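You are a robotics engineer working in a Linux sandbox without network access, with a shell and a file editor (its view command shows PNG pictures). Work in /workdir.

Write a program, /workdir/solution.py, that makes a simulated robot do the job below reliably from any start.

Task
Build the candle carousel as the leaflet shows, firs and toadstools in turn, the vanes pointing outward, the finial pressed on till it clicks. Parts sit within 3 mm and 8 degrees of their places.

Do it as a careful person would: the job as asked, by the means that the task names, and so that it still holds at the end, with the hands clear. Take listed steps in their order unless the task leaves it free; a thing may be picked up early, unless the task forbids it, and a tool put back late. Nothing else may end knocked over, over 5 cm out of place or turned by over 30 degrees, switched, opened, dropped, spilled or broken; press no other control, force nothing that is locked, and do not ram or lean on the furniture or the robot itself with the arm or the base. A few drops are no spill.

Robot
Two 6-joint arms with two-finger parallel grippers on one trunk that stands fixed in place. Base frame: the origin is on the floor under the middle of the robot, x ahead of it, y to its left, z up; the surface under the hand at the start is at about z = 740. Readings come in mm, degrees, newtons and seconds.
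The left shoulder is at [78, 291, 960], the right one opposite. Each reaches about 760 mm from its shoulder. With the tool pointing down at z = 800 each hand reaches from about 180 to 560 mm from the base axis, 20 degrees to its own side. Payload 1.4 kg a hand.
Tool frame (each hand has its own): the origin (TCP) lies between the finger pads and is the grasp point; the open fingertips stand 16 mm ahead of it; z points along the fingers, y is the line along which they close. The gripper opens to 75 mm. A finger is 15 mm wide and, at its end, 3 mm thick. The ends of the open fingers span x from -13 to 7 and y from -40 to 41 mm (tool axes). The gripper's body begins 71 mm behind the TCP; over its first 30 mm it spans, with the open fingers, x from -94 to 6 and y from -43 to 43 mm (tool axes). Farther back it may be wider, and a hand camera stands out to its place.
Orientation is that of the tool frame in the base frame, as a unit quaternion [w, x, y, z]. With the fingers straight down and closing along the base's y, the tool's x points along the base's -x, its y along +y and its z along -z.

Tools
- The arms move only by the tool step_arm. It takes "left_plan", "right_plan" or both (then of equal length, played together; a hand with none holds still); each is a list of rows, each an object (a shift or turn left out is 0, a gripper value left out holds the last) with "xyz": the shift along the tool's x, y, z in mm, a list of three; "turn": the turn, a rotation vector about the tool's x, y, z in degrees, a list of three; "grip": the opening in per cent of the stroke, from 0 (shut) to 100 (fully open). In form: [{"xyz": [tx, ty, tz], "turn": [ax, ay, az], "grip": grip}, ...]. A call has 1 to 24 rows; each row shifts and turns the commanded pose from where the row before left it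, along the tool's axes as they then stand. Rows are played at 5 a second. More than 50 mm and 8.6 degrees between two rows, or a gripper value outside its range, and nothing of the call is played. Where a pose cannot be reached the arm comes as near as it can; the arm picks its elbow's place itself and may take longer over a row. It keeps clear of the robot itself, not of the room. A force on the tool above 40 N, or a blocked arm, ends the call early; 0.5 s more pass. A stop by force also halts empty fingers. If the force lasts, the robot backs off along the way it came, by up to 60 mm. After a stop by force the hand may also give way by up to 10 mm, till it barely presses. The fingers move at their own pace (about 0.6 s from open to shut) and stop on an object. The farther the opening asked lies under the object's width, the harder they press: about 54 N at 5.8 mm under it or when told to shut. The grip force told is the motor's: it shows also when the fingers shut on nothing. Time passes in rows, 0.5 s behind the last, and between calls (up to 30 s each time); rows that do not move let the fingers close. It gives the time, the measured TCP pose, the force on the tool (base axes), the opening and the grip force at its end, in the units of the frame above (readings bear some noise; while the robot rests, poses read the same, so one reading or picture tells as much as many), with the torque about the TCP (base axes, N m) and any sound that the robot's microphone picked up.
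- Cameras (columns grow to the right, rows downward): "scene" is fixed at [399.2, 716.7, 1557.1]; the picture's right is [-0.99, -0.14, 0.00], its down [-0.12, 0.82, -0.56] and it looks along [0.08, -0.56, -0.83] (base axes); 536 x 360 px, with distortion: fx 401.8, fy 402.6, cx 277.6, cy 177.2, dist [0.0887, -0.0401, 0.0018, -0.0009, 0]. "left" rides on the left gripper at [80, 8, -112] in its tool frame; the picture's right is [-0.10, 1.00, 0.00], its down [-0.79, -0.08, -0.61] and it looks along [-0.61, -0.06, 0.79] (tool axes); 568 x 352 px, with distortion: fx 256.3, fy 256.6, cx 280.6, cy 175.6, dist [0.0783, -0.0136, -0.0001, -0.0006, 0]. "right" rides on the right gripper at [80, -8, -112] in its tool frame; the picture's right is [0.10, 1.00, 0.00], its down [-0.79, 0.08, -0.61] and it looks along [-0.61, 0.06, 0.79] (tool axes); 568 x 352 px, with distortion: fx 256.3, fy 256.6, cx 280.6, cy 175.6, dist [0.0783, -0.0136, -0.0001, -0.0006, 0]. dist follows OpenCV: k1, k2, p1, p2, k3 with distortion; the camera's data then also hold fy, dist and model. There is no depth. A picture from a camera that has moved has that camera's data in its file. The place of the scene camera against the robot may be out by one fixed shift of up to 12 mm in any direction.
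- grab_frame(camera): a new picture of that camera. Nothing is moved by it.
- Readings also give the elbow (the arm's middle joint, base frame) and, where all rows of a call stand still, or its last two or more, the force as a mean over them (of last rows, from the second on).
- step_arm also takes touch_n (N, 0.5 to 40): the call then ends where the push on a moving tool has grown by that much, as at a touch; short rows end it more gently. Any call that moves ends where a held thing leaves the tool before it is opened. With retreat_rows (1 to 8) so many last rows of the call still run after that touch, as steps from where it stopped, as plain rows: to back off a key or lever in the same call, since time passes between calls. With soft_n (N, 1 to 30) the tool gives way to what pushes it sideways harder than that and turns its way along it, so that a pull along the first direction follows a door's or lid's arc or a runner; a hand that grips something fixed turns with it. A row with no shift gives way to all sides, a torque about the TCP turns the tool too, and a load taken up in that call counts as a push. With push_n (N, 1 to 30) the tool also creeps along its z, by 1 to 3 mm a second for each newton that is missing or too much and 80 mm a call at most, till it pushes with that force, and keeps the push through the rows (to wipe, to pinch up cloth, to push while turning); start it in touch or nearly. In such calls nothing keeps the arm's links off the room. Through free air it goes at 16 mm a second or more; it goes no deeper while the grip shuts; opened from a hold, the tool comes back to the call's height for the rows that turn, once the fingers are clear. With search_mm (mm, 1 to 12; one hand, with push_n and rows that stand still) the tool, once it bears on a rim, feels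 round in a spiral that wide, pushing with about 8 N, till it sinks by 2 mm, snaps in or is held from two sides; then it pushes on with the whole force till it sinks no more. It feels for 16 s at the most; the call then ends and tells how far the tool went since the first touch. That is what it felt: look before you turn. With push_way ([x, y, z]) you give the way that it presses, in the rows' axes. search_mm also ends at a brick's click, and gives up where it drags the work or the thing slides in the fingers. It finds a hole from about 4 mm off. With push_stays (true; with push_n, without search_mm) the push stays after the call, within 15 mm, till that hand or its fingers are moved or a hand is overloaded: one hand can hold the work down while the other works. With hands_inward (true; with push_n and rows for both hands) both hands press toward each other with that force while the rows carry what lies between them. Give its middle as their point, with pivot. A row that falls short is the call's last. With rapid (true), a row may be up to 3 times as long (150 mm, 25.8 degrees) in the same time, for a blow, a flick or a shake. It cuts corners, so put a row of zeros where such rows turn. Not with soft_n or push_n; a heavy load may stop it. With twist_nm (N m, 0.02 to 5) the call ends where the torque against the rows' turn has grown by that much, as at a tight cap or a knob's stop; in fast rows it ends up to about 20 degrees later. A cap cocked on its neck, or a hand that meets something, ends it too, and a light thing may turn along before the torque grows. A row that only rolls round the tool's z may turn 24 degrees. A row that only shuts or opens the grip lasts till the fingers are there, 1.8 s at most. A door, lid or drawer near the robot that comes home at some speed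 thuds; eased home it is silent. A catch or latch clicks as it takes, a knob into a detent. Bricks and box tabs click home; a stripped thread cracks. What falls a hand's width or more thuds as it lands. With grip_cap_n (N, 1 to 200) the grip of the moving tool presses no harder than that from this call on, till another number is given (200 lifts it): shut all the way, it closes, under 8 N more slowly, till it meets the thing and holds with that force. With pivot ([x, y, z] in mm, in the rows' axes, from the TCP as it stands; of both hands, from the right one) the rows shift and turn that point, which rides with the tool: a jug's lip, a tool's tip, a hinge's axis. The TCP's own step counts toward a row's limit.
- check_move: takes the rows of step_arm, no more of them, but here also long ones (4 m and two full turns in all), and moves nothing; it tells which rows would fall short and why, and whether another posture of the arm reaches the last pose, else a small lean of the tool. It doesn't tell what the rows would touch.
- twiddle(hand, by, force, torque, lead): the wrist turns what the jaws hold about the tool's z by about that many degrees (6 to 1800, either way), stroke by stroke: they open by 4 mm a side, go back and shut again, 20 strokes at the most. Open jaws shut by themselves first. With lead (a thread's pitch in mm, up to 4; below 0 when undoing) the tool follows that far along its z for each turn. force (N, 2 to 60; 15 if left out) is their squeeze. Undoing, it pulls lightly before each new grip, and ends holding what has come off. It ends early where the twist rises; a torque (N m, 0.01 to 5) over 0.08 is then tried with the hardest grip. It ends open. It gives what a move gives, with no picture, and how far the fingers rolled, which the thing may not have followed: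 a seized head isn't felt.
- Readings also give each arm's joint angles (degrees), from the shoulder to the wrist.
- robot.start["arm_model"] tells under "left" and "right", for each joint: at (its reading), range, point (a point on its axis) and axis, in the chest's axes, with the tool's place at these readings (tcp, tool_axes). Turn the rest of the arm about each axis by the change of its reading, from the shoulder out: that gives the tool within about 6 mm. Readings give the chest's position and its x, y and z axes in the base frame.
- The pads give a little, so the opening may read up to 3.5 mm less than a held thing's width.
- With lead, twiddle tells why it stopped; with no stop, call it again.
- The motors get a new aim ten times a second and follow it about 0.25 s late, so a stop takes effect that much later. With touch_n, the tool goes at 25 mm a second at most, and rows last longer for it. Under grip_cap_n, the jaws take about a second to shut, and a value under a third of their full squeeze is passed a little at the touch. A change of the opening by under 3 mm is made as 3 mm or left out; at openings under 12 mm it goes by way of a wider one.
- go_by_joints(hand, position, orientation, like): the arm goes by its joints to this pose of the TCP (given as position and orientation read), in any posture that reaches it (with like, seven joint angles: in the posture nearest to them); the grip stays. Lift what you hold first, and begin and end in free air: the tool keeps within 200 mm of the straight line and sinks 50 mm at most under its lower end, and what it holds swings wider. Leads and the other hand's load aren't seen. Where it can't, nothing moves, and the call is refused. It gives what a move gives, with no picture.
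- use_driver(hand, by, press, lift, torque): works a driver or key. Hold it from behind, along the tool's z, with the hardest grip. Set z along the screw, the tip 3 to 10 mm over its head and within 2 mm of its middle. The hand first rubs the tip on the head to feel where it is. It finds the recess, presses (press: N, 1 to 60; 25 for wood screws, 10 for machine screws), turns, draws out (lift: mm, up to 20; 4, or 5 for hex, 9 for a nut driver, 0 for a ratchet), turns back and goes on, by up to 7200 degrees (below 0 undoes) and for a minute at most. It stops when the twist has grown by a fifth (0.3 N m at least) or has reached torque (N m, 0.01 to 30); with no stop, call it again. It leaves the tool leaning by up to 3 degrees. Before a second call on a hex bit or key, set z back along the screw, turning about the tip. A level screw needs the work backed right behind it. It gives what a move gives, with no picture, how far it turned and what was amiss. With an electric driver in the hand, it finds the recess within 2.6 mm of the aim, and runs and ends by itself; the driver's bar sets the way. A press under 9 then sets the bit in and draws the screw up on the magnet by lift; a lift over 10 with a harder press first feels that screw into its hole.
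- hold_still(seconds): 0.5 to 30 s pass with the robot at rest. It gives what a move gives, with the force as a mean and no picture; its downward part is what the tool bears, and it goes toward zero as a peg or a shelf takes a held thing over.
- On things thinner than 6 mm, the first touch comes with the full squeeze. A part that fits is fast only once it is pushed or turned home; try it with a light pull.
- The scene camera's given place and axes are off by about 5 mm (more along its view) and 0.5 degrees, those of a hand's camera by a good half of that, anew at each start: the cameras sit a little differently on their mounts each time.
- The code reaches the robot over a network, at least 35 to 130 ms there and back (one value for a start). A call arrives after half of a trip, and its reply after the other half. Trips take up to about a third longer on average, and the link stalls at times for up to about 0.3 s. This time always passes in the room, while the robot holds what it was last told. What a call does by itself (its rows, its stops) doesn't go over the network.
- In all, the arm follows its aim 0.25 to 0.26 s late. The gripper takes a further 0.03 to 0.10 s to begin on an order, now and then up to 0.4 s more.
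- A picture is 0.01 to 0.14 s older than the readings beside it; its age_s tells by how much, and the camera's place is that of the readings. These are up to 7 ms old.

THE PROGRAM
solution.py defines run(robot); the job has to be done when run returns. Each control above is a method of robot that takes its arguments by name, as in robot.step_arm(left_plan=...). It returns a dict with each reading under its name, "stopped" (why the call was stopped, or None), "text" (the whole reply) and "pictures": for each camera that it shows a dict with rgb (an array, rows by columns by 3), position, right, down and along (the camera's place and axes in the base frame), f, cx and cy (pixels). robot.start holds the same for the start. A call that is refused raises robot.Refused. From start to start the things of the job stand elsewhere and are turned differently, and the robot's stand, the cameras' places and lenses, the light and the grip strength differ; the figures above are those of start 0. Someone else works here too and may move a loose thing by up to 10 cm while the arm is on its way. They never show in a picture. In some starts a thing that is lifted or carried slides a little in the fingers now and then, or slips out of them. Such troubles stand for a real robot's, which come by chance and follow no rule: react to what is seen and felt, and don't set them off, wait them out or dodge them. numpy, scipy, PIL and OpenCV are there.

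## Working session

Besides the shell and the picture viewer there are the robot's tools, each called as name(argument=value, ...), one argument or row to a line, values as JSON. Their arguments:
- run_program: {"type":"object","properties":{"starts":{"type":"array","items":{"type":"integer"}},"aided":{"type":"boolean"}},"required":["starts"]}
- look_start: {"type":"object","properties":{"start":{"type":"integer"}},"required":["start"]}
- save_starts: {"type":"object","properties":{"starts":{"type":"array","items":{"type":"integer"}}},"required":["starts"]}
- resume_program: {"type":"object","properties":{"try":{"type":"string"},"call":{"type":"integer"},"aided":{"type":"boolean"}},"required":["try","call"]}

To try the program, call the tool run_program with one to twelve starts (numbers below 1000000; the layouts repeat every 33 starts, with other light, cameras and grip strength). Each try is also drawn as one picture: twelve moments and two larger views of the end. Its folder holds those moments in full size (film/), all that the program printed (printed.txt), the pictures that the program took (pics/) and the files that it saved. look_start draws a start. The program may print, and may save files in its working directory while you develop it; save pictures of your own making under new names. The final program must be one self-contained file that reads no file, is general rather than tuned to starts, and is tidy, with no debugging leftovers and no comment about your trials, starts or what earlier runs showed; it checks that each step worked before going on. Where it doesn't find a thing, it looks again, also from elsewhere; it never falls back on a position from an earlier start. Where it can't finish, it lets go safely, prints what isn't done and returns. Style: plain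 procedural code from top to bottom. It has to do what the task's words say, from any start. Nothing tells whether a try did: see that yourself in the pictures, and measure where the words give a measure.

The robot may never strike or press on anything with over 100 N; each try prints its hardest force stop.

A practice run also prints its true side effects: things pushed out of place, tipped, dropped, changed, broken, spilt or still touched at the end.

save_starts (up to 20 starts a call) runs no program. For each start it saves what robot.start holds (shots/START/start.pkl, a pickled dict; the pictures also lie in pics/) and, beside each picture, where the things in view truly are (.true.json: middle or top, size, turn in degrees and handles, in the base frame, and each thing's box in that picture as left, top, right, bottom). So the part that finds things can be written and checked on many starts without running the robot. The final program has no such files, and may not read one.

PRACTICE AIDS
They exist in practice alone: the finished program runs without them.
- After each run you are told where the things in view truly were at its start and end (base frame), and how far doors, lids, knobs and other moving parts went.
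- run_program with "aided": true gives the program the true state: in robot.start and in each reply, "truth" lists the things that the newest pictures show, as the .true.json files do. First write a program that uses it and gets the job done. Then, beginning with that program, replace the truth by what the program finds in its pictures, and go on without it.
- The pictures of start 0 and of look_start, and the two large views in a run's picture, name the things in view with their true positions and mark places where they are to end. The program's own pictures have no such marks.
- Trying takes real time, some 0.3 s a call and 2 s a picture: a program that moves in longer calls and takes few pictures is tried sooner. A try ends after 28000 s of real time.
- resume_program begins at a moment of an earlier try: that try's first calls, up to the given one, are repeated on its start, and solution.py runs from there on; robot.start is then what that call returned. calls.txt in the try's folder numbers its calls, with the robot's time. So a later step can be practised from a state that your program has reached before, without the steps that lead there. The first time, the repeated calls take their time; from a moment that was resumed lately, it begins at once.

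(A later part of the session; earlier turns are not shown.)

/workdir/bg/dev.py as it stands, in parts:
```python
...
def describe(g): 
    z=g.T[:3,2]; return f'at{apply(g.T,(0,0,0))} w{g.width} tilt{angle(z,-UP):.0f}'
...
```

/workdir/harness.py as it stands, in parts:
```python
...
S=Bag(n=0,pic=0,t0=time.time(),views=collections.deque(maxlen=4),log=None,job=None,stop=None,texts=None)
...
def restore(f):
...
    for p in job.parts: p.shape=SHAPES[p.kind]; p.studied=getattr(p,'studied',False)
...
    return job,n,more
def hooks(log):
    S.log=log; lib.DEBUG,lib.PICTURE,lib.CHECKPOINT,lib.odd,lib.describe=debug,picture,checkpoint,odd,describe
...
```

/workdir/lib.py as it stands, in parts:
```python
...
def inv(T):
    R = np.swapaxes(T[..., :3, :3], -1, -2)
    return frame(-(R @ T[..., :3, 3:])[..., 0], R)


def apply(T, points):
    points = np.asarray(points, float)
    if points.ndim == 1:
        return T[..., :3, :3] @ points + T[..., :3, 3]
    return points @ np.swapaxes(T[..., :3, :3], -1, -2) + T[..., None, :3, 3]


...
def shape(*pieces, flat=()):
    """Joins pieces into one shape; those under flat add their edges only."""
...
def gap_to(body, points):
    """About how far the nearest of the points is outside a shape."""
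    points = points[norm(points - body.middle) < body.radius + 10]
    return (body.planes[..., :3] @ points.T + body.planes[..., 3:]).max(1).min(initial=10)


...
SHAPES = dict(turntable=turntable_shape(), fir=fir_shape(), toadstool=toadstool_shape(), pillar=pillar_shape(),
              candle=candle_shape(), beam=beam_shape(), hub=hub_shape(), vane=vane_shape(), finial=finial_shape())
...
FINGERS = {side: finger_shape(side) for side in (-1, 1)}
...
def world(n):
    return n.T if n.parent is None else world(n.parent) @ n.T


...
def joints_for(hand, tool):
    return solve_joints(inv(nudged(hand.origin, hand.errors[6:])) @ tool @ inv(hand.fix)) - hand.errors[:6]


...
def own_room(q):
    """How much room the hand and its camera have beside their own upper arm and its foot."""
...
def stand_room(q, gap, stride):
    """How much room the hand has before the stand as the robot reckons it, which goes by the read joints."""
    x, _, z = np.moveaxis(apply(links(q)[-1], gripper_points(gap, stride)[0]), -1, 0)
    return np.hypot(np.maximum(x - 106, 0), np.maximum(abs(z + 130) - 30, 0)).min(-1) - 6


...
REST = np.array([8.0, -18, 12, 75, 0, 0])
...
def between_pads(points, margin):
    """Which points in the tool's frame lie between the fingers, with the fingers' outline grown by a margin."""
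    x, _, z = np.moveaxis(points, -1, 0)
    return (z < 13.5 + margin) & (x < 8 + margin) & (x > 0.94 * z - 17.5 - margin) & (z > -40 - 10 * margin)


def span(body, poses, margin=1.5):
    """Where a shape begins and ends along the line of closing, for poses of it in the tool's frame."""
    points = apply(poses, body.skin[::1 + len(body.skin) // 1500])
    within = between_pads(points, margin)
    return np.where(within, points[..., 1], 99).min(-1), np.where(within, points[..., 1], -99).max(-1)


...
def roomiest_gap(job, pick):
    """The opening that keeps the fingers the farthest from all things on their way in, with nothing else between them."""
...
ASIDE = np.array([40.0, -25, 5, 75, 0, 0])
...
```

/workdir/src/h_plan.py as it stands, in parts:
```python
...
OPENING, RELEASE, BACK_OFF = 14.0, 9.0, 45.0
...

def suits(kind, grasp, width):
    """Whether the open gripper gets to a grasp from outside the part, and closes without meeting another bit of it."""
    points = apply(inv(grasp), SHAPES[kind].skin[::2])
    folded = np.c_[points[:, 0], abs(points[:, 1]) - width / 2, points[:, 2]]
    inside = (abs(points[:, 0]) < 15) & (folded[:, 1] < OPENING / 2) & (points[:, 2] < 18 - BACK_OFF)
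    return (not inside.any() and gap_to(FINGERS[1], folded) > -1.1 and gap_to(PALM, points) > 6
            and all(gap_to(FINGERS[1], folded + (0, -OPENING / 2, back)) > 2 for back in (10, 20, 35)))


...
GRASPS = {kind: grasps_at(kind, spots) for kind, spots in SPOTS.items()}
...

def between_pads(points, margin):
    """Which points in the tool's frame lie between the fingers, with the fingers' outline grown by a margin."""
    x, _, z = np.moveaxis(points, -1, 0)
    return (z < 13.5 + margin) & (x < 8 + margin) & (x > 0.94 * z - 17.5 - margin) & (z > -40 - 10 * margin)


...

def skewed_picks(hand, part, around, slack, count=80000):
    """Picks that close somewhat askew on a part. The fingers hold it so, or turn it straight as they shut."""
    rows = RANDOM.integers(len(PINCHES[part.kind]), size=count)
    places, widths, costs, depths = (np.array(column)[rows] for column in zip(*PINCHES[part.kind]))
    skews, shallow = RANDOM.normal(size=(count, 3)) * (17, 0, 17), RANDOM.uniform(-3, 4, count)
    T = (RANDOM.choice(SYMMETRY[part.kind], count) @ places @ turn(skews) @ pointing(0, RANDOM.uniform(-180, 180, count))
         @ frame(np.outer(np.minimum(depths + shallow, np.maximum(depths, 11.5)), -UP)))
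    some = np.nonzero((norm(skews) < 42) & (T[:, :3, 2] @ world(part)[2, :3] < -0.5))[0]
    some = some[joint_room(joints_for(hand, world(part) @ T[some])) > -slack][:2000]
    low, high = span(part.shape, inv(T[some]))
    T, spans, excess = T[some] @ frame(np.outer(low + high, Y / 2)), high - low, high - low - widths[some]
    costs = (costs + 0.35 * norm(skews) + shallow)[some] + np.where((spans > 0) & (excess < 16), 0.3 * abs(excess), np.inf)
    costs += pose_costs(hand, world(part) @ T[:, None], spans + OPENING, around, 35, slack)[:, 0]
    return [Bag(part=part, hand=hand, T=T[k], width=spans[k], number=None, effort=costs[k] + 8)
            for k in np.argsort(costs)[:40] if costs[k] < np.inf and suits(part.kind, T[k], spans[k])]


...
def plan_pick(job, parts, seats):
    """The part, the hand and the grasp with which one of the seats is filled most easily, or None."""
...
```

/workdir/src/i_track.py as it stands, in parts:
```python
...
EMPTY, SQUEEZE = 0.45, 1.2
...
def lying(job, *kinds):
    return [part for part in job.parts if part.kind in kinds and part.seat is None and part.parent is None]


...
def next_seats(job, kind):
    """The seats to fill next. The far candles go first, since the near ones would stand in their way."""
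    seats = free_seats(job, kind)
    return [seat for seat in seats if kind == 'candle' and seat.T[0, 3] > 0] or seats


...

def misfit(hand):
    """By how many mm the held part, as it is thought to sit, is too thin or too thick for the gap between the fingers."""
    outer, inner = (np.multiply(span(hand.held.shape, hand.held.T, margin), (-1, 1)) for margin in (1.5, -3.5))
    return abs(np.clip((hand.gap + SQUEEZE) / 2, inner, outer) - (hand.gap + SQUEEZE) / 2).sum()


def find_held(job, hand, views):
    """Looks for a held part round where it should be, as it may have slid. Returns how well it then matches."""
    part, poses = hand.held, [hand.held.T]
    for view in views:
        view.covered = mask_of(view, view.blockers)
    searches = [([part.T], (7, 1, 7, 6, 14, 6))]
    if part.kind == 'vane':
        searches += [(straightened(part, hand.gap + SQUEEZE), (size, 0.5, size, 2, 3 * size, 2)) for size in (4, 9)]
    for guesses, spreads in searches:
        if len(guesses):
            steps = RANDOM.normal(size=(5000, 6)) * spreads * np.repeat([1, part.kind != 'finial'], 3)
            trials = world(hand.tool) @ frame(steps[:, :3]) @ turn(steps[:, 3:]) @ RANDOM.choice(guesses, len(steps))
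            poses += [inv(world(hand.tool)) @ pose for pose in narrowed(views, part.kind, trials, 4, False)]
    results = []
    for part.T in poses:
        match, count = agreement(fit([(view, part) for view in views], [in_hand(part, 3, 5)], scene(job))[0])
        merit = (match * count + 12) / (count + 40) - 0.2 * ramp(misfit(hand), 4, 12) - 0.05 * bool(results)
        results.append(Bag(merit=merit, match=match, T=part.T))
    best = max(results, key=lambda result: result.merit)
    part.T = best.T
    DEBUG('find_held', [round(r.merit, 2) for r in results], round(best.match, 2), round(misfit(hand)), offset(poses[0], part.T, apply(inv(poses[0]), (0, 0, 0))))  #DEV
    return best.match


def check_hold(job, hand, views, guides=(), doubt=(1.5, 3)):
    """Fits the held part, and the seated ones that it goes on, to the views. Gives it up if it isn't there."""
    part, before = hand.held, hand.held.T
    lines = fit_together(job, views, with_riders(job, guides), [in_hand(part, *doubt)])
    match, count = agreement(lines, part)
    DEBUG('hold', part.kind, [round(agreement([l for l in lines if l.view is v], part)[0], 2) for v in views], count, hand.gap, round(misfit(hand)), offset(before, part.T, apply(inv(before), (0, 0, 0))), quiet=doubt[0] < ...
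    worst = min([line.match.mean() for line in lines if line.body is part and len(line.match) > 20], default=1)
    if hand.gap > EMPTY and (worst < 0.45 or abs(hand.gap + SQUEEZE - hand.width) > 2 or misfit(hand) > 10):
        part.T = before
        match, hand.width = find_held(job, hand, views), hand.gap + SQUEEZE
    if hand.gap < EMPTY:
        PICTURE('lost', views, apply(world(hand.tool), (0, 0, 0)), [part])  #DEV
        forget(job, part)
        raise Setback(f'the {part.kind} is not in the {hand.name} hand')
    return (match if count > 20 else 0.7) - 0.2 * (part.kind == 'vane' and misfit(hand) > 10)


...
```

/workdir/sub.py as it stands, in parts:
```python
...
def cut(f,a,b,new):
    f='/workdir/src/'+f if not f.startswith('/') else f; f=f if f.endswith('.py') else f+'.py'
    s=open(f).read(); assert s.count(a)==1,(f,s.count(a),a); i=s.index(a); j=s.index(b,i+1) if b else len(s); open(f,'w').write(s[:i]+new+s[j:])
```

```bash
cd /workdir; cat src/k_run.py; cat harness.py; cat build.sh
```

```text
# ---------------------------------------------------------------- the job

STEPS = [('turntable',), ('fir', 'toadstool'), ('pillar',), ('candle',), ('beam',), ('hub',), ('vane',), ('finial',)]
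PATIENCE = 18
ASIDE = np.array([40.0, -25, 5, 75, 0, 0])


def still_due(job, kinds):
    return [kind for kind in kinds if len(seated(job, kind)) < COUNTS[kind]]


def turn_toward_robot(job, seats):
    """Turns a wheel so that one of its seats comes nearer to the robot. Returns whether there was need to."""
    degrees = min([(340 - np.degrees(np.arctan2(*world(seat)[1::-1, 3]))) % 360 - 180 for seat in seats], key=abs)
    if abs(degrees) > 15:
        turn_wheel(job, seats[0].parent, np.clip(degrees, -60, 60))
    return abs(degrees) > 15


def fetch(job, kinds):
    """Takes the part that is the easiest to set, or first turns its wheel if its seats are hard to get at.

    Parts that lie on the carousel go first, and so do vanes close to it, before the fan hangs over them.
    """
    close = [part for part in lying(job, *kinds) if norm(world(part)[:2, 3]) < 90
             or part.kind == 'vane' and norm(apply(part.T, part.shape.middle)) < 205]
    close = [part for part in close if part.kind == close[0].kind]
    pick = close and plan_pick(job, close, next_seats(job, close[0].kind))
    if not pick or pick.onward == np.inf:
        picks = [plan_pick(job, lying(job, kind), next_seats(job, kind)) for kind in kinds if lying(job, kind)]
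        pick = min(filter(None, picks), key=pick_cost, default=None)
    if pick is None:
        forget(job, RANDOM.choice(lying(job, *kinds)))
        raise Setback(f'there is no way to take a {kinds[0]}')
    DEBUG('fetch', pick.part.kind, pick.hand.name, round(pick.effort), np.round(pick.onward), pick.number, describe(pick), apply(pick.part.T, pick.part.shape.middle).round(), round(angle(pick.part.T[:3, 2], UP)), round(roomiest_gap(job, pick) - pick.width))  #DEV
    on_wheel = pick.part.kind in ('fir', 'toadstool', 'vane')
    if not (on_wheel and pick.onward > TOO_DEAR and turn_toward_robot(job, free_seats(job, pick.part.kind))):
        take(job, pick)


def deliver(job, hand):
    """Sets the held part, or first passes it to the other hand, or lays it down to take it anew."""
    part = hand.held
    match = check_hold(job, hand, [look(job, hand)])
    if match < (0.33 if part.studied else 0.5) or not part.studied and hand.gap < 4:
        match = study_hold(job, hand)
    if match < 0.36:
        lay_down(job, hand)
        raise Setback(f'it is not to be seen how the {part.kind} sits in the hand')
    if part.kind == 'finial' and not part.hole_seen:
        find_hole(job, hand)
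        if not part.hole_seen:
            lay_down(job, hand)
            raise Setback('the hole of the finial is hidden')
    seats = next_seats(job, part.kind)
    seating = plan_seating(job, hand, seats)
    turning = plan_turn(job, hand, seats) if seats[0].parent and seating.cost > TURN_COST + 8 else seating
    least = min(seating.cost, turning.cost, 3 * TOO_DEAR)
    swap = plan_swap(job, hand, seats, least) if least > SWAP_COST + 10 else None
    DEBUG('deliver', part.kind, hand.name, round(seating.cost, 1), round(turning.cost, 1), swap and (round(swap.cost), describe(swap)))  #DEV
    if swap:
        hand_over(job, hand, swap)
    elif turning.cost < seating.cost:
        turn_wheel(job, seats[0].parent, np.clip(turning.degrees, -60, 60))
    elif seating.cost < np.inf:
        set_on(job, hand, seating)
        if part.kind in WHEELS:
            rest(job, other(job, hand))
            inspect_wheel(job, hand, part)
        job.unsure |= part.kind == 'finial'
    else:
        lay_down(job, hand)
        raise Setback(f'the {part.kind} cannot be set from this grasp')


def advance(job, kinds):
    """Does the next thing toward setting the parts of the kinds."""
    holders = [hand for hand in job.hands if hand.held]
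    job.last_seen = job.last_seen if any(missing(job, kind) for kind in COUNTS) else None
    if job.unsure:
        review(job)
    elif holders and job.last_seen is None:
        deliver(job, holders[0])
    elif not lying(job, *kinds) or job.last_seen is not None:
        thorough = job.last_seen is None
        search(job)
        for hand in job.hands:
            hand.meetings = meeting_tools(job, hand)
        if thorough and not lying(job, *kinds):
            raise Setback(f'no {kinds[0]} is to be seen')
    else:
        fetch(job, kinds)


def build(job):
    """Works through the leaflet's steps until all are done, or until there is no more progress."""
    most = 0
    for _ in range(300):
        step = next((step for step in STEPS if still_due(job, step)), STEPS[-1])
        if len(seated(job, *SEATS)) > most:
            most, job.setbacks = len(seated(job, *SEATS)), 0
        if not (still_due(job, step) or job.unsure) or job.setbacks > PATIENCE:
            return
        CHECKPOINT(job)  #DEV
        reviewing = job.unsure
        try:
            advance(job, still_due(job, step))
        except (Setback, job.robot.Refused) as trouble:
            print('Setback:', trouble)
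            DEBUG('SETBACK', trouble)  #DEV
            job.setbacks += 1
            for hand in job.hands:
                if norm(hand.aim - REST * (hand.side, 1, 1, 1, 1, 1)) > 1:
                    hand.shunned.append(hand.q)
                    job.unsure |= most > 0 and not reviewing and norm(tool_pose(hand)[:3, 3] - 90 * UP) < 150


def finish(job):
    """Lets go of what is held, takes the hands clear and tells what is left undone."""
    for hand in job.hands:
        try:
            if hand.held:
                lay_down(job, hand)
            travel(job, hand, ASIDE * (hand.side, 1, 1, 1, 1, 1))
        except (Setback, job.robot.Refused) as trouble:
            print('Setback:', trouble)
    undone = {kind: COUNTS[kind] - len(seated(job, kind)) for kind in still_due(job, COUNTS)}
    if undone:
        print(f'Not done: these parts are not in their places: {undone}')
    else:
        print('The carousel is built.' if job.clicked else 'Not done: the finial is on, but was not heard to click.')


def run(robot):
    job = new_job(robot)
    for hand in job.hands:
        follow(job, hand, [REST * (hand.side, 1, 1, 1, 1, 1)])
    build(job)
    finish(job)


REVIEW = []  #DEV
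DEBUG = FOUND = PICTURE = CHECKPOINT = odd = describe = lambda *a, **k: None  #DEV
"""Development harness: logs, debug pictures and checkpoints round lib.run."""
import sys,os,time,pickle,collections,traceback,re,resource,glob
os.environ['OMP_NUM_THREADS']=os.environ['OPENBLAS_NUM_THREADS']='1'
from dev import *
cv2.setNumThreads(1)
S=Bag(n=0,pic=0,t0=time.time(),views=collections.deque(maxlen=4),log=None,job=None,stop=None,texts=None)
def odd(r): return [l for l in r['text'].split('\n') if l.strip() and not l.startswith(('stops so far','time_s','left_','right_','chest','left joints','right joints'))]
class Count:
    def __init__(s,robot): s.robot=robot; s.start=robot.start; s.Refused=robot.Refused
    def __getattr__(s,name):
        def call(**kw):
            S.n+=1; r=getattr(s.robot,name)(**kw)
            if name!='grab_frame':
                print(S.n,name,*[(k,len(v)) for k,v in kw.items() if 'plan' in k],r['time_s'],r['left_finger_gap'],r['right_finger_gap'],r['left_force'],r['right_force'],odd(r),file=S.texts,flush=True)
                if not r['stopped'] and odd(r): debug('text',odd(r))
            return r
        return call
def fmt(a):
    s=np.array2string(a,precision=1,suppress_small=True,separator=' ',max_line_width=300) if isinstance(a,np.ndarray) else str(a)
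    return re.sub(r'\[ ','[',re.sub(r' +',' ',re.sub(r'np\.(float|int)\d+|array|np\.','',s)))
def debug(*a,quiet=False):
    print('.' if quiet else '',S.n,*map(fmt,a),file=S.log,flush=True)
    if a[0]=='SETBACK': dump(f'sb{S.n:04d}.pkl',views=[Bag(**{**vars(v),'image':None,'likeness':None,'ridges':None}) for v in S.views])
FIXED=dict(SHAPES,kit=KIT,stand=STAND,body=BODY,palm=PALM,f1=FINGERS[1],f2=FINGERS[-1]); IDS={id(v):k for k,v in FIXED.items()}
class Pick(pickle.Pickler):
    def persistent_id(s,o): return IDS.get(id(o))
class Unpick(pickle.Unpickler):
    def persistent_load(s,k): return FIXED[k]
def dump(f,**more):
    job=S.job; r=job.robot; job.robot=None; Pick(open(f,'wb')).dump((job,S.n,more)); job.robot=r
def picture(tag,views,target,bodies,r=50):
    if not views: return
    ims=[crop(v,target,r,300,[S.job.kit,*bodies],scene(S.job)) for v in views]+[crop(v,target,r,300) for v in views]
    show(ims,len(ims),1,f'dbg{S.n:04d}_{tag}.png')
class Done(BaseException): pass
def checkpoint(job):
    S.job=job; dump(f'ck{S.n:04d}.pkl')
    debug('--',f'{time.time()-S.t0:.0f}s cpu{time.process_time():.0f} {resource.getrusage(0).ru_maxrss>>10}MB',sum(p.seat is not None for p in job.parts),'seated')
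    if S.stop and S.stop(job): raise Done
def restore(f):
    job,n,more=Unpick(open(f,'rb')).load(); job.kit.shape=KIT; job.unsure=getattr(job,'unsure',False); job.setbacks=getattr(job,'setbacks',0)
    for p in job.parts: p.shape=SHAPES[p.kind]; p.studied=getattr(p,'studied',False)
    for v in more.get('views',[]): v.image=cv2.GaussianBlur(v.rgb.astype(np.float32),(0,0),0.6); v.likeness=colour_maps(v); v.marks=getattr(v,'marks',[])
    return job,n,more
def hooks(log):
    S.log=log; lib.DEBUG,lib.PICTURE,lib.CHECKPOINT,lib.odd,lib.describe=debug,picture,checkpoint,odd,describe
def main(robot,stop=None,resume=None,before=None):
    hooks(open('log.txt','w')); S.texts=open('texts.txt','w'); S.stop=stop; R=Count(robot); old=lib.look
    def look_(job,hand):
        v=old(job,hand); S.views.append(v); return v
    lib.look=look_
    try:
        if robot.start['time_s']>0:
            job,S.n,_=restore(resume); job.robot=R; S.job=job; record(job,robot.start) if 'left_position' in robot.start else None
            if before: before(job)
            lib.build(job); lib.finish(job)
        elif before:
            job=S.job=new_job(R); before(job); lib.build(job); lib.finish(job)
        else: lib.run(R)
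    except Done: debug('stopped early')
    except Exception: debug('CRASH',traceback.format_exc()); dump('crash.pkl',views=[Bag(**{**vars(v),'image':None,'likeness':None,'ridges':None}) for v in S.views])
    debug('END',f'{time.time()-S.t0:.0f}s')
def pic_of(d,n):
    G=[int(l.split()[0]) for l in open(d+'/calls.txt') if 'grab_frame' in l]
    F=sorted([f for f in glob.glob(d+'/pics/*.json') if not os.path.basename(f).startswith('000') and 'true' not in f],key=lambda f:int(os.path.basename(f).split('_')[0]))
    f=[F[G.index(n)-len(G)]]
    p=json.load(open(f[0])); p['rgb']=cv2.imread(f[0][:-4]+'png')[...,::-1].copy(); return f[0].split('_')[-1][:-5],p
def views_at(run,calls,ck=None):
    """The job of the last checkpoint before the calls, with the hands where the pictures of these calls were taken."""
    d=rundir(run); cks=sorted(glob.glob(d+'/ck*.pkl')); f=f'{d}/{ck}' if ck else [c for c in cks if int(c[-8:-4])<=calls[0]][-1]
    job,_,_=restore(f); S.job=job; gaps={}
    for l in open(d+'/texts.txt'):
        if int(l.split()[0])<calls[0]: gaps=re.findall(r'([\d.]+) ([\d.]+) \[',l)[0]
    pics=[pic_of(d,n) for n in calls]
    for name,p in pics:
        h=job.hands[name=='right']
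        cam=frame(p['position'],Rotation.from_matrix(np.transpose([p['right'],p['down'],p['along']])).as_matrix())
        st=pickle.load(open('/workdir/shots/0/start.pkl','rb')); m=new_hand(st,name,h.side).mount
        h.q=h.aim=solve_joints(inv(h.foot)@cam@inv(m))
    for h,g in zip(job.hands,gaps):
        h.gap=float(g); h.tool=node(tool_pose(h))
        if h.held: h.held.parent=h.tool
    V=[]
    for name,p in pics:
        job.robot=Bag(grab_frame=lambda camera:dict(pictures={camera:p})); V.append(look(job,job.hands[name=='right']))
    return job,V
#!/bin/bash
cat /workdir/src/[a-z]_*.py > /workdir/lib.py
```

```bash
cd /workdir; export OMP_NUM_THREADS=1 OPENBLAS_NUM_THREADS=1; cat > t.py <<'E'
from harness import *
hooks(sys.stdout)
def mf(hand,im,lim):
    half=(hand.gap+SQUEEZE)/2
    P=apply(hand.held.T,hand.held.shape.skin)
    near=abs(P[:,1])<half+lim
    o=P[between_pads(P,1.5),1]; 
    x,_,z=P.T
    inn=(z<13.5+im)&(x<8+im)&(x>0.94*z-17.5-im*1.37)&(z>-20)&near
    i=P[inn,1]
    return np.maximum(0,half-np.array([(-o).max(initial=-99),o.max(initial=-99)])).sum(), np.maximum(0,np.array([(-i).max(initial=-99),i.max(initial=-99)])-half).sum()
job,_,_=restore('runs/027_start102/ck1075.pkl'); h=job.hands[0]; print(h.gap,h.width, span(h.held.shape,h.held.T), span(h.held.shape,h.held.T,0),span(h.held.shape,h.held.T,-2))
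for im,lim in ((-1,12),(-1.5,12),(-2,12),(-2.5,12),(-3.5,12)):
    print(im,lim,np.round(mf(h,im,lim),1))
    for kind,G in GRASPS.items():
        m=np.array([mf(Bag(held=Bag(shape=SHAPES[kind],T=inv(T)),gap=w-SQUEEZE),im,lim) for T,w in zip(G.T,G.width)])
        print('  ',kind,len(m),np.percentile(m,[90,100],axis=0).round(1).ravel(),end=';')
    print()
E
python t.py
```

```text
1.1 2.3 (np.float64(-18.28550550754101), np.float64(8.066473240837361)) (np.float64(-6.181162169847707), np.float64(6.1131466146421705)) (np.float64(99.0), np.float64(-99.0))
-1 12 [0. 0.]
   turntable 35 [0.1 0.  0.1 0. ];   fir 131 [ 0.   1.6  0.  10.6];   toadstool 111 [0.  0.  0.1 0.1];   pillar 98 [0.  0.  0.  1.9];   candle 174 [0.1 0.  0.1 0. ];   beam 232 [0. 0. 0. 0.];   hub 63 [0.  0.3 0.2 0.8];   vane 480 [ 0.1  0.   0.1 14.3];   finial 72 [0.6 0.  0.6 0. ];
-1.5 12 [0. 0.]
   turntable 35 [0.1 0.  0.1 0. ];   fir 131 [ 0.   0.7  0.  10. ];   toadstool 111 [0.  0.  0.1 0.1];   pillar 98 [0.  0.  0.  1.9];   candle 174 [0.1 0.  0.1 0. ];   beam 232 [0. 0. 0. 0.];   hub 63 [0.  0.1 0.2 0.8];   vane 480 [ 0.1  0.   0.1 14.3];   finial 72 [0.6 0.  0.6 0. ];
-2 12 [0. 0.]
   turntable 35 [0.1 0.  0.1 0. ];   fir 131 [0.  0.6 0.  9.5];   toadstool 111 [0.  0.  0.1 0. ];   pillar 98 [0.  0.  0.  1.9];   candle 174 [0.1 0.  0.1 0. ];   beam 232 [0. 0. 0. 0.];   hub 63 [0.  0.  0.2 0.1];   vane 480 [ 0.1  0.   0.1 14.3];   finial 72 [0.6 0.  0.6 0. ];
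-2.5 12 [0. 0.]
   turntable 35 [0.1 0.  0.1 0. ];   fir 131 [0.  0.  0.  9.5];   toadstool 111 [0.  0.  0.1 0. ];   pillar 98 [0.  0.  0.  1.9];   candle 174 [0.1 0.  0.1 0. ];   beam 232 [0. 0. 0. 0.];   hub 63 [0.  0.  0.2 0.1];   vane 480 [ 0.1  0.   0.1 14.3];   finial 72 [0.6 0.  0.6 0. ];
-3.5 12 [0. 0.]
   turntable 35 [0.1 0.  0.1 0. ];   fir 131 [0.  0.  0.  9.5];   toadstool 111 [0.  0.  0.1 0. ];   pillar 98 [0.  0.  0.  0.9];   candle 174 [0.1 0.  0.1 0. ];   beam 232 [0. 0. 0. 0.];   hub 63 [0.  0.  0.2 0. ];   vane 480 [ 0.1  0.   0.1 12.9];   finial 72 [0.6 0.  0.6 0. ];
```

```bash
cd /workdir; export OMP_NUM_THREADS=1 OPENBLAS_NUM_THREADS=1; cat > t.py <<'E'
from harness import *
hooks(sys.stdout)
def mf(body,T,width):
    return min(abs(np.add(span(body,T,margin),(width/2,-width/2))).sum() for margin in (1.5,0,-1.5,-3))
job,_,_=restore('runs/027_start102/ck1075.pkl'); h=job.hands[0]; print(mf(h.held.shape,h.held.T,h.gap+SQUEEZE))
for kind,G in GRASPS.items():
    m=np.array([mf(SHAPES[kind],inv(T),w) for T,w in zip(G.T,G.width)])
    print(kind,len(m),np.percentile(m,[50,90,100]).round(1),(m>4).sum())
    for k in np.nonzero(m>4)[0]: print('    ',describe(Bag(T=G.T[k],width=G.width[k])),m[k].round())
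E
python t.py; grep -h "fetch" runs/02[5-7]_*/log.txt | grep -c "w5.9";  grep -h "fetch\|deliver" runs/02[5-7]_*/log.txt | grep  "w5.9\|w11.6.*fir\|fir.*w11.6" | head
```

```text
9.994308784489878
turntable 35 [0.1 0.2 0.2] 0
fir 131 [0.  0.6 9.5] 2
     at[-11.    0.   10.5] w11.6 tilt90 10.0
     at[-7.52  0.    7.76] w11.6 tilt110 10.0
toadstool 111 [0.  0.  0.1] 0
pillar 98 [0. 0. 0.] 0
candle 174 [0.  0.1 0.1] 0
beam 232 [0. 0. 0.] 0
hub 63 [0.  0.2 0.2] 0
vane 480 [ 0.1  0.1 73.8] 6
     at[-10.   0.   6.] w5.9 tilt90 6.0
     at[-9.85  0.    4.26] w5.9 tilt100 6.0
     at[-0.   -9.4   2.58] w5.9 tilt110 66.0
     at[-0.   -8.66  1.  ] w5.9 tilt120 65.0
     at[0.   9.4  9.42] w5.9 tilt70 74.0
     at[0.   9.85 4.26] w5.9 tilt100 6.0
finial 72 [0.6 0.6 0.6] 0
5
 260 fetch fir right 4 38.0 114 at[10.18 1.79 6.74] w11.6 tilt110 [-137. -256. 11.] 99
 867 fetch vane right 9 38.0 436 at[0. 9.4 2.58] w5.9 tilt110 [160. -145. 0.] 156
 365 deliver fir left inf (103, 'at[0. -0. 2.5] w11.6 tilt180')
 424 deliver fir left inf (91, 'at[2.57 -4.45 4.37] w11.6 tilt140')
 439 deliver fir left inf (88, 'at[2. -3.46 3.57] w11.6 tilt150')
 263 deliver fir left 78.4 (70, 'at[3.76 -0. 0.16] w11.6 tilt160')
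 213 fetch fir left 5 36.0 109 at[4.45 -2.57 4.37] w11.6 tilt140 [-52. 411. 6.] 122
 239 fetch fir left 6 35.0 128 at[2.42 2.88 0.16] w11.6 tilt160 [-52. 411. 6.] 125 34
 844 fetch vane right 7 33.0 475 at[0. 7.66 -0.43] w5.9 tilt130 [-34. -417. 3.] 134 22
 909 fetch vane right 7 36.0 414 at[5. 0. -2.66] w5.9 tilt150 [-81. -440. 1.] 155 34
```

```bash
cd /workdir; export OMP_NUM_THREADS=1 OPENBLAS_NUM_THREADS=1; cat > e.py <<'E'
from sub import *
s=open('src/h_plan.py').read()
a=s.index('def between_pads'); b=s.index('def skewed_picks')
blk=s[a:b]; s=s[:a]+s[b:]
blk+='''def width_error(body, pose, width):
    """By how many mm a shape, at a pose in the tool's frame, is too thin or too thick for fingers shut to a width."""
    return min(abs(np.add(span(body, pose, margin), (width / 2, -width / 2))).sum() for margin in (1.5, 0, -1.5, -3))


'''
s=s.replace('def suits(',blk+'def suits(')
s=s.replace("""            and all(gap_to(FINGERS[1], folded + (0, -OPENING / 2, back)) > 2 for back in (10, 20, 35)))""","""            and all(gap_to(FINGERS[1], folded + (0, -OPENING / 2, back)) > 2 for back in (10, 20, 35))
            and width_error(SHAPES[kind], inv(grasp), width) < 7)""")
open('src/h_plan.py','w').write(s)
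cut('i_track','def misfit(hand):','def find_held','''def misfit(hand):
    return width_error(hand.held.shape, hand.held.T, hand.gap + SQUEEZE)


''')
E
python e.py; cat sub.py; grep -n "misfit(hand) > 10" src/i_track.py; sed -i 's/misfit(hand) > 10/misfit(hand) > 8/g; s/ramp(misfit(hand), 4, 12)/ramp(misfit(hand), 3, 10)/' src/i_track.py; ./build.sh; cat > t.py <<'E'
from harness import *
hooks(sys.stdout)
print({k:len(G.T) for k,G in GRASPS.items()})
job,_,_=restore('runs/027_start102/ck1284.pkl'); S.job=job
for k in range(3):
    t=time.time(); pk=plan_pick(job,lying(job,'vane'),next_seats(job,'vane')); print(pk and (pk.hand.name,round(pk.effort),describe(pk),roomiest_gap(job,pk)-pk.width),time.time()-t)
job,_,_=restore('runs/027_start101/ck0914.pkl'); S.job=job
pk=plan_pick(job,lying(job,'finial'),next_seats(job,'finial')); print(pk.hand.name,round(pk.effort),pk.onward,describe(pk),joints_for(pk.hand,world(pk.part)@pk.T),apply(inv(job.stand.T),(world(pk.part)@pk.T)[:3,3]))
print([own_room(q) for q in (REST,ASIDE)],stand_room(np.array([REST,ASIDE]),75.,1))
E
python t.py
```

```text
def sub(f,a,b):
    f='/workdir/src/'+f if not f.startswith('/') else f; f=f if f.endswith('.py') else f+'.py'
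    s=open(f).read(); assert s.count(a)==1,(f,s.count(a),a); open(f,'w').write(s.replace(a,b))
def cut(f,a,b,new):
    f='/workdir/src/'+f if not f.startswith('/') else f; f=f if f.endswith('.py') else f+'.py'
    s=open(f).read(); assert s.count(a)==1,(f,s.count(a),a); i=s.index(a); j=s.index(b,i+1) if b else len(s); open(f,'w').write(s[:i]+new+s[j:])
177:    if hand.gap > EMPTY and (worst < 0.45 or abs(hand.gap + SQUEEZE - hand.width) > 2 or misfit(hand) > 10):
184:    return (match if count > 20 else 0.7) - 0.2 * (part.kind == 'vane' and misfit(hand) > 10)
{'turntable': 35, 'fir': 129, 'toadstool': 111, 'pillar': 98, 'candle': 174, 'beam': 232, 'hub': 63, 'vane': 477, 'finial': 72}
('left', 46, 'at[ 1.53 -0.72 -5.38] w7.796522773735457 tilt172', np.float64(14.0)) 2.7618348598480225
('left', 39, 'at[ 2.79 -1.1  -3.48] w7.470690332941674 tilt162', np.float64(13.999999999999998)) 2.8526699542999268
('left', 38, 'at[ 2.67 -1.87 -4.52] w7.62019823678318 tilt163', np.float64(14.000000000000002)) 3.83591365814209
right 2 74.20305684061474 at[ 2.62  2.2  19.  ] w24 tilt20 [32.09 29.36 41.17 38.36  3.75 14.25] [ 194.07 -197.15  770.13]
[np.float64(58.09099524767542), np.float64(71.38770112198915)] [203.12 238.99]
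```

```bash
cd /workdir; cat src/d_arm.py src/e_move.py
```

```text
# ---------------------------------------------------------------- the arms
# Joints are counted from the pose with the upper arm upright and the rest pointing straight ahead.

JOINT_LIMITS = np.array([(-115, 115), (-75, 110), (-60, 79), (-83, 83), (-72, 72), (-112, 112)])
UPPER_ARM, FOREARM, WRIST_LINK = 264.0, np.array([245.0, 0, 60]), 74.0
FLANGE = at(166.3, 0, -44) @ spin(90, Y)


def links(q):
    """The frames of the shoulder, the elbow, the forearm's end, the wrist and the tool on the arm's foot."""
    shoulder = spin(q[..., 0]) @ at(20, 0) @ spin(q[..., 1], Y)
    elbow = shoulder @ at(0, 0, UPPER_ARM) @ spin(q[..., 2], Y)
    end = elbow @ frame(FOREARM) @ spin(q[..., 3], Y)
    wrist = end @ at(WRIST_LINK, 0) @ spin(q[..., 4])
    return shoulder, elbow, end, wrist, wrist @ spin(q[..., 5], X) @ FLANGE


def solve_joints(tool):
    """The joint angles for poses of the tool on the arm's foot; NaN where the arm is too short."""
    wrist = tool @ inv(FLANGE)
    x, y, z = np.moveaxis(wrist[..., :3, 3], -1, 0)
    heading = np.arctan2(y, x)
    R = spin(-np.degrees(heading)) @ wrist
    slope = np.arctan2(-R[..., 2, 0], R[..., 0, 0])
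    out, up = np.hypot(x, y) - 20 - WRIST_LINK * np.cos(slope), z + WRIST_LINK * np.sin(slope)
    length = norm(FOREARM)
    with np.errstate(invalid='ignore'):
        bend = np.arccos((out ** 2 + up ** 2 - UPPER_ARM ** 2 - length ** 2) / (2 * UPPER_ARM * length))
    lean = np.arctan2(out, up) - np.arctan2(length * np.sin(bend), UPPER_ARM + length * np.cos(bend))
    elbow = bend - np.arctan2(FOREARM[0], FOREARM[2])
    return np.degrees(np.stack([heading, lean, elbow, slope - lean - elbow, np.arcsin(np.clip(R[..., 1, 0], -1, 1)),
                                np.arctan2(-R[..., 1, 2], R[..., 1, 1])], -1))


def joint_room(q):
    """How many degrees the tightest joint has left; below zero where the pose is out of reach."""
    return np.nan_to_num(np.minimum(q - JOINT_LIMITS[:, 0], JOINT_LIMITS[:, 1] - q).min(-1), nan=-99)


def read_pose(reply, name):
    w, x, y, z = reply[name + '_orientation']
    return frame(reply[name + '_position'], Rotation.from_quat([x, y, z, w]).as_matrix())


def new_hand(start, name, side):
    """All that is known about one arm.

    q and aim are its read and its commanded joints; origin is its foot in the kit's frame; errors are the offsets
    of its joints and of that origin, learned from the sightings of the kit; fix is what the last sighting left over.
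    """
    picture = start['pictures'][name]
    axes = Rotation.from_matrix(np.transpose([picture['right'], picture['down'], picture['along']])).as_matrix()
    foot = frame(np.add(start['chest position'], (60, 300 * side, 0)))
    q = solve_joints(inv(foot) @ read_pose(start, name))
    return Bag(name=name, side=side, foot=foot, q=q, aim=q.copy(), gap=start[name + '_finger_gap'], held=None,
               mount=inv(read_pose(start, name)) @ frame(picture['position'], axes), origin=at(-480, -70, -749) @ foot,
               errors=np.zeros(12), doubt=np.diag(ERROR_SPREAD ** 2), sightings=[], fix=np.eye(4),
               shunned=[], greys=[np.array([-0.015, 0.035, -0.02])])


# ---------------------------------------------------------------- where the hands truly are

ERROR_SPREAD = np.array([3, 3, 3, 3, 3, 3, 60, 60, 15, 0.4, 0.4, 5])
UNEXPLAINED = np.diag([1.0] * 3 + [0.22] * 3) ** 2


def modelled_pose(hand, q, errors):
    return nudged(hand.origin, errors[..., 6:]) @ links(q + errors[..., :6])[-1]


def tool_pose(hand, q=None):
    return modelled_pose(hand, hand.q if q is None else q, hand.errors) @ hand.fix


def joints_for(hand, tool):
    return solve_joints(inv(nudged(hand.origin, hand.errors[6:])) @ tool @ inv(hand.fix)) - hand.errors[:6]


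def error_slopes(hand, q):
    """The modelled poses for rows of joints, and how they change with each of the arm's errors."""
    poses = modelled_pose(hand, q[:, None], hand.errors + 0.01 * np.eye(13, 12, -1))
    return poses[:, 0], np.swapaxes(offset(poses[:, :1], poses[:, 1:]), 1, 2) / 0.01


def learn_errors(hand, tool, weight):
    """Adds a sighting of the tool's true pose and fits the arm's errors to all sightings."""
    hand.sightings.append((hand.q, tool, weight @ np.linalg.inv(np.eye(6) + UNEXPLAINED @ weight)))
    q, tools, weights = map(np.array, zip(*hand.sightings))
    for _ in range(3):
        poses, slopes = error_slopes(hand, q)
        misses = offset(poses, tools)
        trust = weights / (1 + np.einsum('ni,nij,nj->n', misses, weights, misses) / 200)[:, None, None]
        hand.doubt = np.linalg.inv(np.einsum('nia,nij,njb->ab', slopes, trust, slopes) + np.diag(ERROR_SPREAD ** -2.0))
        hand.errors = hand.errors + hand.doubt @ (np.einsum('nia,nij,nj->a', slopes, trust, misses)
                                                  - hand.errors / ERROR_SPREAD ** 2)
    hand.fix = inv(modelled_pose(hand, hand.q, hand.errors)) @ tool


def other(job, hand):
    return next(h for h in job.hands if h is not hand)


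def gripper_nodes(hand, tool, doubt, palm=PALM):
    fingers = [node(at(0, side * hand.gap / 2), tool, FINGERS[side], doubt=doubt) for side in (-1, 1)]
    return [*fingers, node(np.eye(4), tool, palm, doubt=doubt)]


# ---------------------------------------------------------------- keeping clear of things

def thinned(points, step):
    """Fewer of a gripper's points: so far apart near the fingertips, and wider with the distance from them."""
    level = np.round(np.log2(1 + norm(points) / 30))[:, None]
    return points[np.unique(np.c_[np.round(points / step / 2 ** level), level], axis=0, return_index=True)[1]]


GRIPPER = RANDOM.permutation([(*point, side) for side, body in ((-1, FINGERS[-1]), (1, FINGERS[1]), (0, PALM))
                              for point in thinned(body.skin, 2.5)])
ARM_RADIUS = 55
STAND_POINTS = skin([block((80, 166), (-430, 430), (800, 860))], 8)


def leaflet_on(ends, back):
    """A search tree over the face of the leaflet, from the two ends of its foot and the way it leans."""
    along, up = grid(np.linspace(0, 1, 80), np.arange(0, 300, 6))
    return cKDTree(ends[0] + np.outer(along, ends[1] - ends[0]) + np.outer(up, UP + 0.33 * back))


def gripper_points(gap, stride=1):
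    """Points on a gripper with one gap or several, and how much room each of them needs."""
    return GRIPPER[::stride, :3] + np.multiply.outer(gap, GRIPPER[::stride, 3:] / 2 * Y), 1.5 + norm(GRIPPER[::stride, :3]) / 16


def body_points(hand, q, gap, load=None, stride=1):
    """Points on a hand, its load and (the last ten) its arm for rows of joints, and the room that each needs."""
    points, needs = gripper_points(gap, stride)
    load = np.zeros((0, 3)) if load is None else load[::stride]
    _, elbow, _, wrist, tool = (nudged(hand.origin, hand.errors[6:]) @ link for link in links(q + hand.errors[:6]))
    groups = [apply(tool @ hand.fix, points), apply(tool @ hand.fix, load),
              apply(elbow, np.outer(np.linspace(0, 1, 7), FOREARM)), apply(wrist, block(0, 0, (0, 45, 80)))]
    return np.concatenate(groups, 1), np.r_[needs, [1.5] * len(load), [ARM_RADIUS] * 10]


def own_room(q):
    """How much room the hand and its camera have beside their own upper arm and its foot."""
    shoulder, *_, tool = links(q)
    points = apply(inv(shoulder) @ tool, [(104, 24, -122), (104, -24, -122), (0, 0, 10)])
    beside_arm = norm(points - np.clip(points[..., 2:], -80, UPPER_ARM) * UP) - ARM_RADIUS
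    points = apply(tool, block((72, 104), (-24, 24), -122))
    return np.minimum(beside_arm.min(-1), norm(points - np.clip(points[..., 2:], -100, 30) * UP).min(-1) - 66)


def stand_room(q, gap, stride):
    """How much room the hand has before the stand as the robot reckons it, which goes by the read joints."""
    x, _, z = np.moveaxis(apply(links(q)[-1], gripper_points(gap, stride)[0]), -1, 0)
    return np.hypot(np.maximum(x - 106, 0), np.maximum(abs(z + 130) - 30, 0)).min(-1) - 6


def floor_height(points):
    """The height of the mat, or of the table beside it."""
    x, y = points[..., 0], points[..., 1]
    return np.where((x > MAT_X[0] - 3) & (x < MAT_X[1] + 3) & (abs(y) < MAT_Y[1] + 3), 0, TABLE_Z)


def surroundings(job, hand, ignore=(), partner=(0,)):
    """Search trees over what a hand must not touch, each with the extra room it needs.

    The other arm counts where it is, lowered by each of the heights under partner.
    """
    things = [apply(world(part), part.shape.skin) for part in job.parts
              if part is not hand.held and part not in ignore]
    fixed = [KIT.skin[KIT.skin[:, 2] > 1], job.leaflet.data, apply(job.stand.T, STAND_POINTS)]
    clouds = [(np.concatenate(fixed + things), 0)]
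    if partner:
        second = other(job, hand)
        points = body_points(second, second.q[None], second.gap)[0] - np.outer(partner, UP)[:, None]
        clouds += [(points[:, :-10].reshape(-1, 3), 28), (points[:, -10:].reshape(-1, 3), ARM_RADIUS + 20)]
    return [Bag(tree=cKDTree(cloud, balanced_tree=False), extra=extra, low=cloud.min(0), high=cloud.max(0))
            for cloud, extra in clouds]


def room(around, points, needs, enough=10):
    """For each row of points the least room, up to enough, that they have beyond their needs."""
    spare = points[..., 2] - floor_height(points) - (needs - 2)
    for cloud in around:
        reach = needs + cloud.extra + enough
        near = ((points > cloud.low - reach[:, None]) & (points < cloud.high + reach[:, None])).all(-1)
        for group in (near & (needs < 6), near & (needs >= 6) & (needs < 30), near & (needs >= 30)):
            if group.any():
                column = np.nonzero(group)[1]
                distance = cloud.tree.query(points[group], distance_upper_bound=reach[column].max())[0]
                spare[group] = np.minimum(spare[group], distance - needs[column] - cloud.extra)
    return np.minimum(spare.min(-1), enough)


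def room_at(hand, around, q, gap, load=None, stride=1, enough=10):
    """The least room that an arm has, for each row of its joints."""
    return np.min([room(around, *body_points(hand, q, gap, load, stride), enough), own_room(q),
                   stand_room(q, gap, stride)], 0)


def load_points(hand):
    return None if hand.held is None else apply(hand.held.T, hand.held.shape.skin[::3])


def between(a, b, step):
    """Rows of joints from a to b, about so many mm apart at the hand, that start and end gently."""
    poses = links(a + np.linspace(0, 1, 9)[:, None] * (b - a))[-1]
    steps = offset(poses[:-1], poses[1:])
    length = 8 * np.maximum(norm(steps[:, :3]), 5 * norm(steps[:, 3:])).max()
    share = np.linspace(0, 1, int(1.5 * length / step) + 2)[1:, None]
    return a + share ** 2 * (3 - 2 * share) * (b - a)


# ---------------------------------------------------------------- moving

def record(job, reply):
    for hand in job.hands:
        hand.q = solve_joints(inv(hand.foot) @ read_pose(reply, hand.name))
        hand.gap, hand.force = reply[hand.name + '_finger_gap'], np.array(reply[hand.name + '_force'])
        hand.tool = node(tool_pose(hand))
        if hand.held is not None:
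            hand.held.parent = hand.tool
    return reply


def forget(job, part):
    """Drops a part, and what it carries, from the known ones, and notes where to look for it."""
    for rider in riders(job, part):
        forget(job, rider)
    job.parts.remove(part)
    job.last_seen = apply(world(part), part.shape.middle)
    for hand in job.hands:
        hand.held = None if hand.held is part else hand.held


def riders(job, wheel):
    return [part for part in job.parts if part.parent is wheel]


def regain(job, hand):
    """Gives the arm a known aim again, just above where it stands, after a call that ended early."""
    aim = joints_for(hand, at(0, 0, 3) @ tool_pose(hand))
    hand.aim = np.clip(aim if joint_room(aim) > -4 else hand.q, *(JOINT_LIMITS + (1, -1)).T)
    pose = hand.foot @ links(hand.aim)[-1]
    try:
        record(job, job.robot.go_by_joints(hand=hand.name, position=pose[:3, 3].tolist(),
                                           orientation=np.roll(Rotation.from_matrix(pose[:3, :3]).as_quat(), 1).tolist()))
    except job.robot.Refused:
        hand.aim = hand.q.copy()


def row_size(a, b):
    """The step between two rows of joints, as a share of the longest that is allowed."""
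    step = offset(links(a)[-1], links(b)[-1])
    return max(norm(step[:3]) / 47, norm(step[3:]) / 8.1)


def play(job, hand, path):
    """Commands rows of joints. Returns whether they were all played."""
    if not np.isfinite(path).all():
        return False
    path = [np.clip(q, *(JOINT_LIMITS + (-4, 4)).T) for q in path]
    path = [q for a, b in zip([hand.aim, *path], path)
            for q in np.linspace(a, b, 2 if row_size(a, b) < 1 else int(1.3 * row_size(a, b)) + 2)[1:]]
    for first in range(0, len(path), 24):
        poses = links(np.array([hand.aim, *path[first:first + 24]]))[-1]
        steps = inv(poses[:-1]) @ poses[1:]
        plan = [dict(xyz=step[:3, 3].tolist(), turn=turn_vector(step).tolist()) for step in steps]
        reply = record(job, job.robot.step_arm(**{hand.name + '_plan': plan}))
        hand.aim = np.array(path[first + len(plan) - 1])
        job.clicked |= 'snap' in reply['text'] or 'click' in reply['text']
        job.unsure |= 'thud' in reply['text']
        if reply['stopped'] or 'out of reach' in reply['text']:
            DEBUG('STOP', hand.name, reply['stopped'], odd(reply))  #DEV
            regain(job, hand)
            return False
    return True


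def waysides(hand, q):
    """Rows of joints by which a hand may leave a pose, or come to it."""
    tool = tool_pose(hand, q)
    outward = unit(tool[:3, 3] * (1, 1, 0))
    poses = [at(0, 0, lift) @ tool for lift in (50, 100, 170)]
    poses += [at(0, 0, 20) @ tool @ at(0, 0, -60), frame(40 * outward + 60 * UP) @ tool, frame(50 * outward + 10 * UP) @ tool]
    tucked = [q + share * (np.r_[q[0], REST[1:]] - q) for share in (0.4, 1)]
    return [q] + [way for way in [*joints_for(hand, np.array(poses)), *tucked] if joint_room(way) > -2]


def way_out(hand, q, spare):
    """Rows of joints that lead from a pose to ever more room, found by trying short moves at random."""
    chain = [q]
    for size in (8, 14, 24, 40, 50):
        tool, here = tool_pose(hand, chain[-1]), spare(chain[-1][None], 30)[0]
        drift = RANDOM.dirichlet((1, 1), 80) @ [UP, -tool[:3, 2]]
        steps = RANDOM.normal(size=(80, 6)) * size * (0.5, 0.5, 0.5, 0.2, 0.2, 0.2) + np.c_[size * drift, 0 * drift]
        rows = joints_for(hand, nudged(tool, steps))
        rows = rows[(joint_room(rows) > min(-2, joint_room(q))) & (here < 30)]
        roomiest = rows[np.argsort(-spare(rows, 60, 5))[:6]] if len(rows) else []
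        chain += next(([row] for row in roomiest if spare(between(chain[-1], row, 8), 30).min() > here - 0.7), [])
    return chain


def free_way(hand, start, goal, spare, growth):
    """Corners of a short way on which the room grows by so much per mm from its ends, or None."""
    ends, known = np.array([start, goal]), {}
    least = spare(ends)

    def is_free(a, b):
        path = between(a, b, 18)
        distances = norm(links(path)[-1][:, None, :3, 3] - links(ends)[-1][:, :3, 3])
        wanted = np.minimum(14, (least + growth * distances).min(1))
        return all((spare(path[k::4]) >= wanted[k::4] - 1).all() for k in range(min(4, len(path))))

    ways = [[start, a, b, goal] for a in waysides(hand, start) for b in waysides(hand, goal)]
    ways += [[start, a, REST * (hand.side * share, 1, 1, 1, 1, 1), b, goal] for _, a, b, _ in ways for share in (-3, 1)]
    for way in sorted(ways, key=lambda way: norm(np.diff(way, axis=0)).sum() + 5 * len(way)):
        legs = {(a.tobytes(), b.tobytes()): (a, b) for a, b in zip(way, way[1:]) if norm(a - b) > 1e-6}
        for key, leg in legs.items():
            if key not in known and all(known.get(key, True) for key in legs):
                known[key] = is_free(*leg)
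        if all(known.get(key, False) for key in legs):
            return [b for a, b in legs.values()]
    return None


def route(job, hand, goal, around=None):
    """Corners of a free way from where the hand is to the goal's joints, or None. Tight ends are left first."""
    around, load = around or surroundings(job, hand), load_points(hand)

    def spare(q, enough=15, stride=1):
        return room_at(hand, around, q, hand.gap, load, stride, enough)

    for growth, escape in ((0.25, False), (0.25, True), (0.1, False), (0.1, True), (0.1, True)):
        out, back = (way_out(hand, end, spare) if escape else [end] for end in (hand.q, goal))
        way = free_way(hand, out[-1], back[-1], spare, growth)
        if way is not None:
            DEBUG('route', growth, escape, spare(np.array([hand.q, goal])), len(out), len(way), len(back), quiet=growth > .2)  #DEV
            return [*out[1:], *way, *back[-2::-1]]
    DEBUG('no route', spare(np.array([hand.q, goal])), hand.q, goal)  #DEV
    return None


REST = np.array([8.0, -18, 12, 75, 0, 0])


def follow(job, hand, corners, step=36):
    path = [q for a, b in zip([hand.aim, *corners], corners) for q in between(a, b, step)]
    return play(job, hand, path)


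def travel(job, hand, goal):
    """Goes to the goal's joints by a free way."""
    corners = route(job, hand, goal) if joint_room(goal) > -4 else None
    if corners is None or not follow(job, hand, corners):
        hand.shunned.append(np.nan_to_num(goal))
        raise Setback(f'the {hand.name} hand did not get to its goal')


def visit(job, hand, goals, partner=(0,)):
    """Goes to the first of many rows of joints that has room and a free way to it. Returns whether there was one."""
    around = surroundings(job, hand, partner=partner)
    roomy = (q for q in goals if room_at(hand, around, q[None], hand.gap, load_points(hand), 1, 15)[0] > 14)
    for _, goal in zip(range(6), roomy):
        corners = route(job, hand, goal, around)
        if corners is not None and follow(job, hand, corners):
            return True
    return False


def rest(job, hand):
    hand.fix = np.eye(4)
    if norm(hand.aim - REST * (hand.side, 1, 1, 1, 1, 1)) > 1:
        travel(job, hand, REST * (hand.side, 1, 1, 1, 1, 1))


def set_grip(job, hand, gap):
    record(job, job.robot.step_arm(**{hand.name + '_plan': [dict(grip=float(np.clip(gap / 0.75, 0, 100)))]}))


LAG = np.array([0.25, 0.5, 0.45, 0.35, 0.4, 0.3])
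SHAKE = np.array([0.3, 0.7, -0.5, 0.5, -0.45, 0.35])


def line_to(hand, goal, rows, pivot=(0, 0, 0)):
    """Rows of joints that take the tool straight to a pose."""
    start = tool_pose(hand)
    return joints_for(hand, nudged(start, np.linspace(0, 1, rows + 1)[1:, None] * offset(start, goal, pivot), pivot))


def glide(job, hand, goal, step=8, tremble=0, slack=4):
    """Moves straight to a pose, with each joint aimed ahead by what its friction makes it lag."""
    way = offset(tool_pose(hand), goal)
    path = line_to(hand, goal, int(max(norm(way[:3]), 4 * norm(way[3:])) / step) + 2)
    if joint_room(path).min() < -slack:
        return False
    return play(job, hand, shaken(path + LAG * np.clip((path[-1] - hand.q) / 0.15, -1, 1), tremble, 0))


def shaken(path, first, last):
    """A path with a fading tremble on it, which frees the joints from their friction."""
    sizes = np.minimum(np.linspace(first, last, len(path)), 0.95 / row_size(path[0] - SHAKE, path[0] + SHAKE))
    return path + (sizes * (-1) ** np.arange(len(path)))[:, None] * SHAKE


def run_up(hand, goal, way, tremble):
    """Rows of joints that tremble a way off a pose and then come to it briskly, which ends alike each time."""
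    line = joints_for(hand, frame(np.outer(np.linspace(1, 0, 4 if norm(way) < 15 else 7), way)) @ goal)
    if joint_room(line).min() < -4:
        raise Setback(f'the {hand.name} hand cannot reach its goal')
    lead = LAG * np.clip((line[-1] - line[0]) / 0.15, -1, 1)
    return np.r_[line[:1], shaken(np.tile(line[0], (23 - len(line), 1)), tremble, 1), line[:1], line[1:] + lead]


def sink(job, hand, depth, rows, tremble=0):
    """Lowers the hand's aim, so that it pushes on where it can't follow."""
    path = hand.aim + np.linspace(0, 1, rows + 1)[1:, None] * (joints_for(hand, at(0, 0, -depth) @ tool_pose(hand)) - hand.q)
    ending = shaken(np.tile(path[-1], (8, 1)), tremble, 0) if tremble else path[:0]
    if joint_room(path[-1]) < -9 or not play(job, hand, np.r_[shaken(path, tremble, tremble), ending]):
        raise Setback(f'the {hand.name} hand was stopped on its way down')


STIFFNESS = np.array([80, 80, 80, 10, 10, 10]) * np.pi / 180


def strain_for(q, force):
    """How many degrees beyond where they stand the joints are aimed to push straight down with a force."""
    heights = links(q[..., None, :] + 0.01 * np.eye(7, 6, -1))[-1][..., 2, 3]
    return force * np.degrees(heights[..., :1] - heights[..., 1:]) / 10 / STIFFNESS


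def press(job, hand, easy, force):
    """From an easy aim, pushes straight down with a force for a second, trembling, and eases off again."""
    path = easy + np.outer(np.r_[1:5, [5] * 6, 4:-1:-1] / 5, strain_for(hand.q, force))
    if joint_room(path).min() < -9:
        raise Setback(f'the {hand.name} hand cannot push any harder')
    play(job, hand, shaken(path, 2.8, 0))
```

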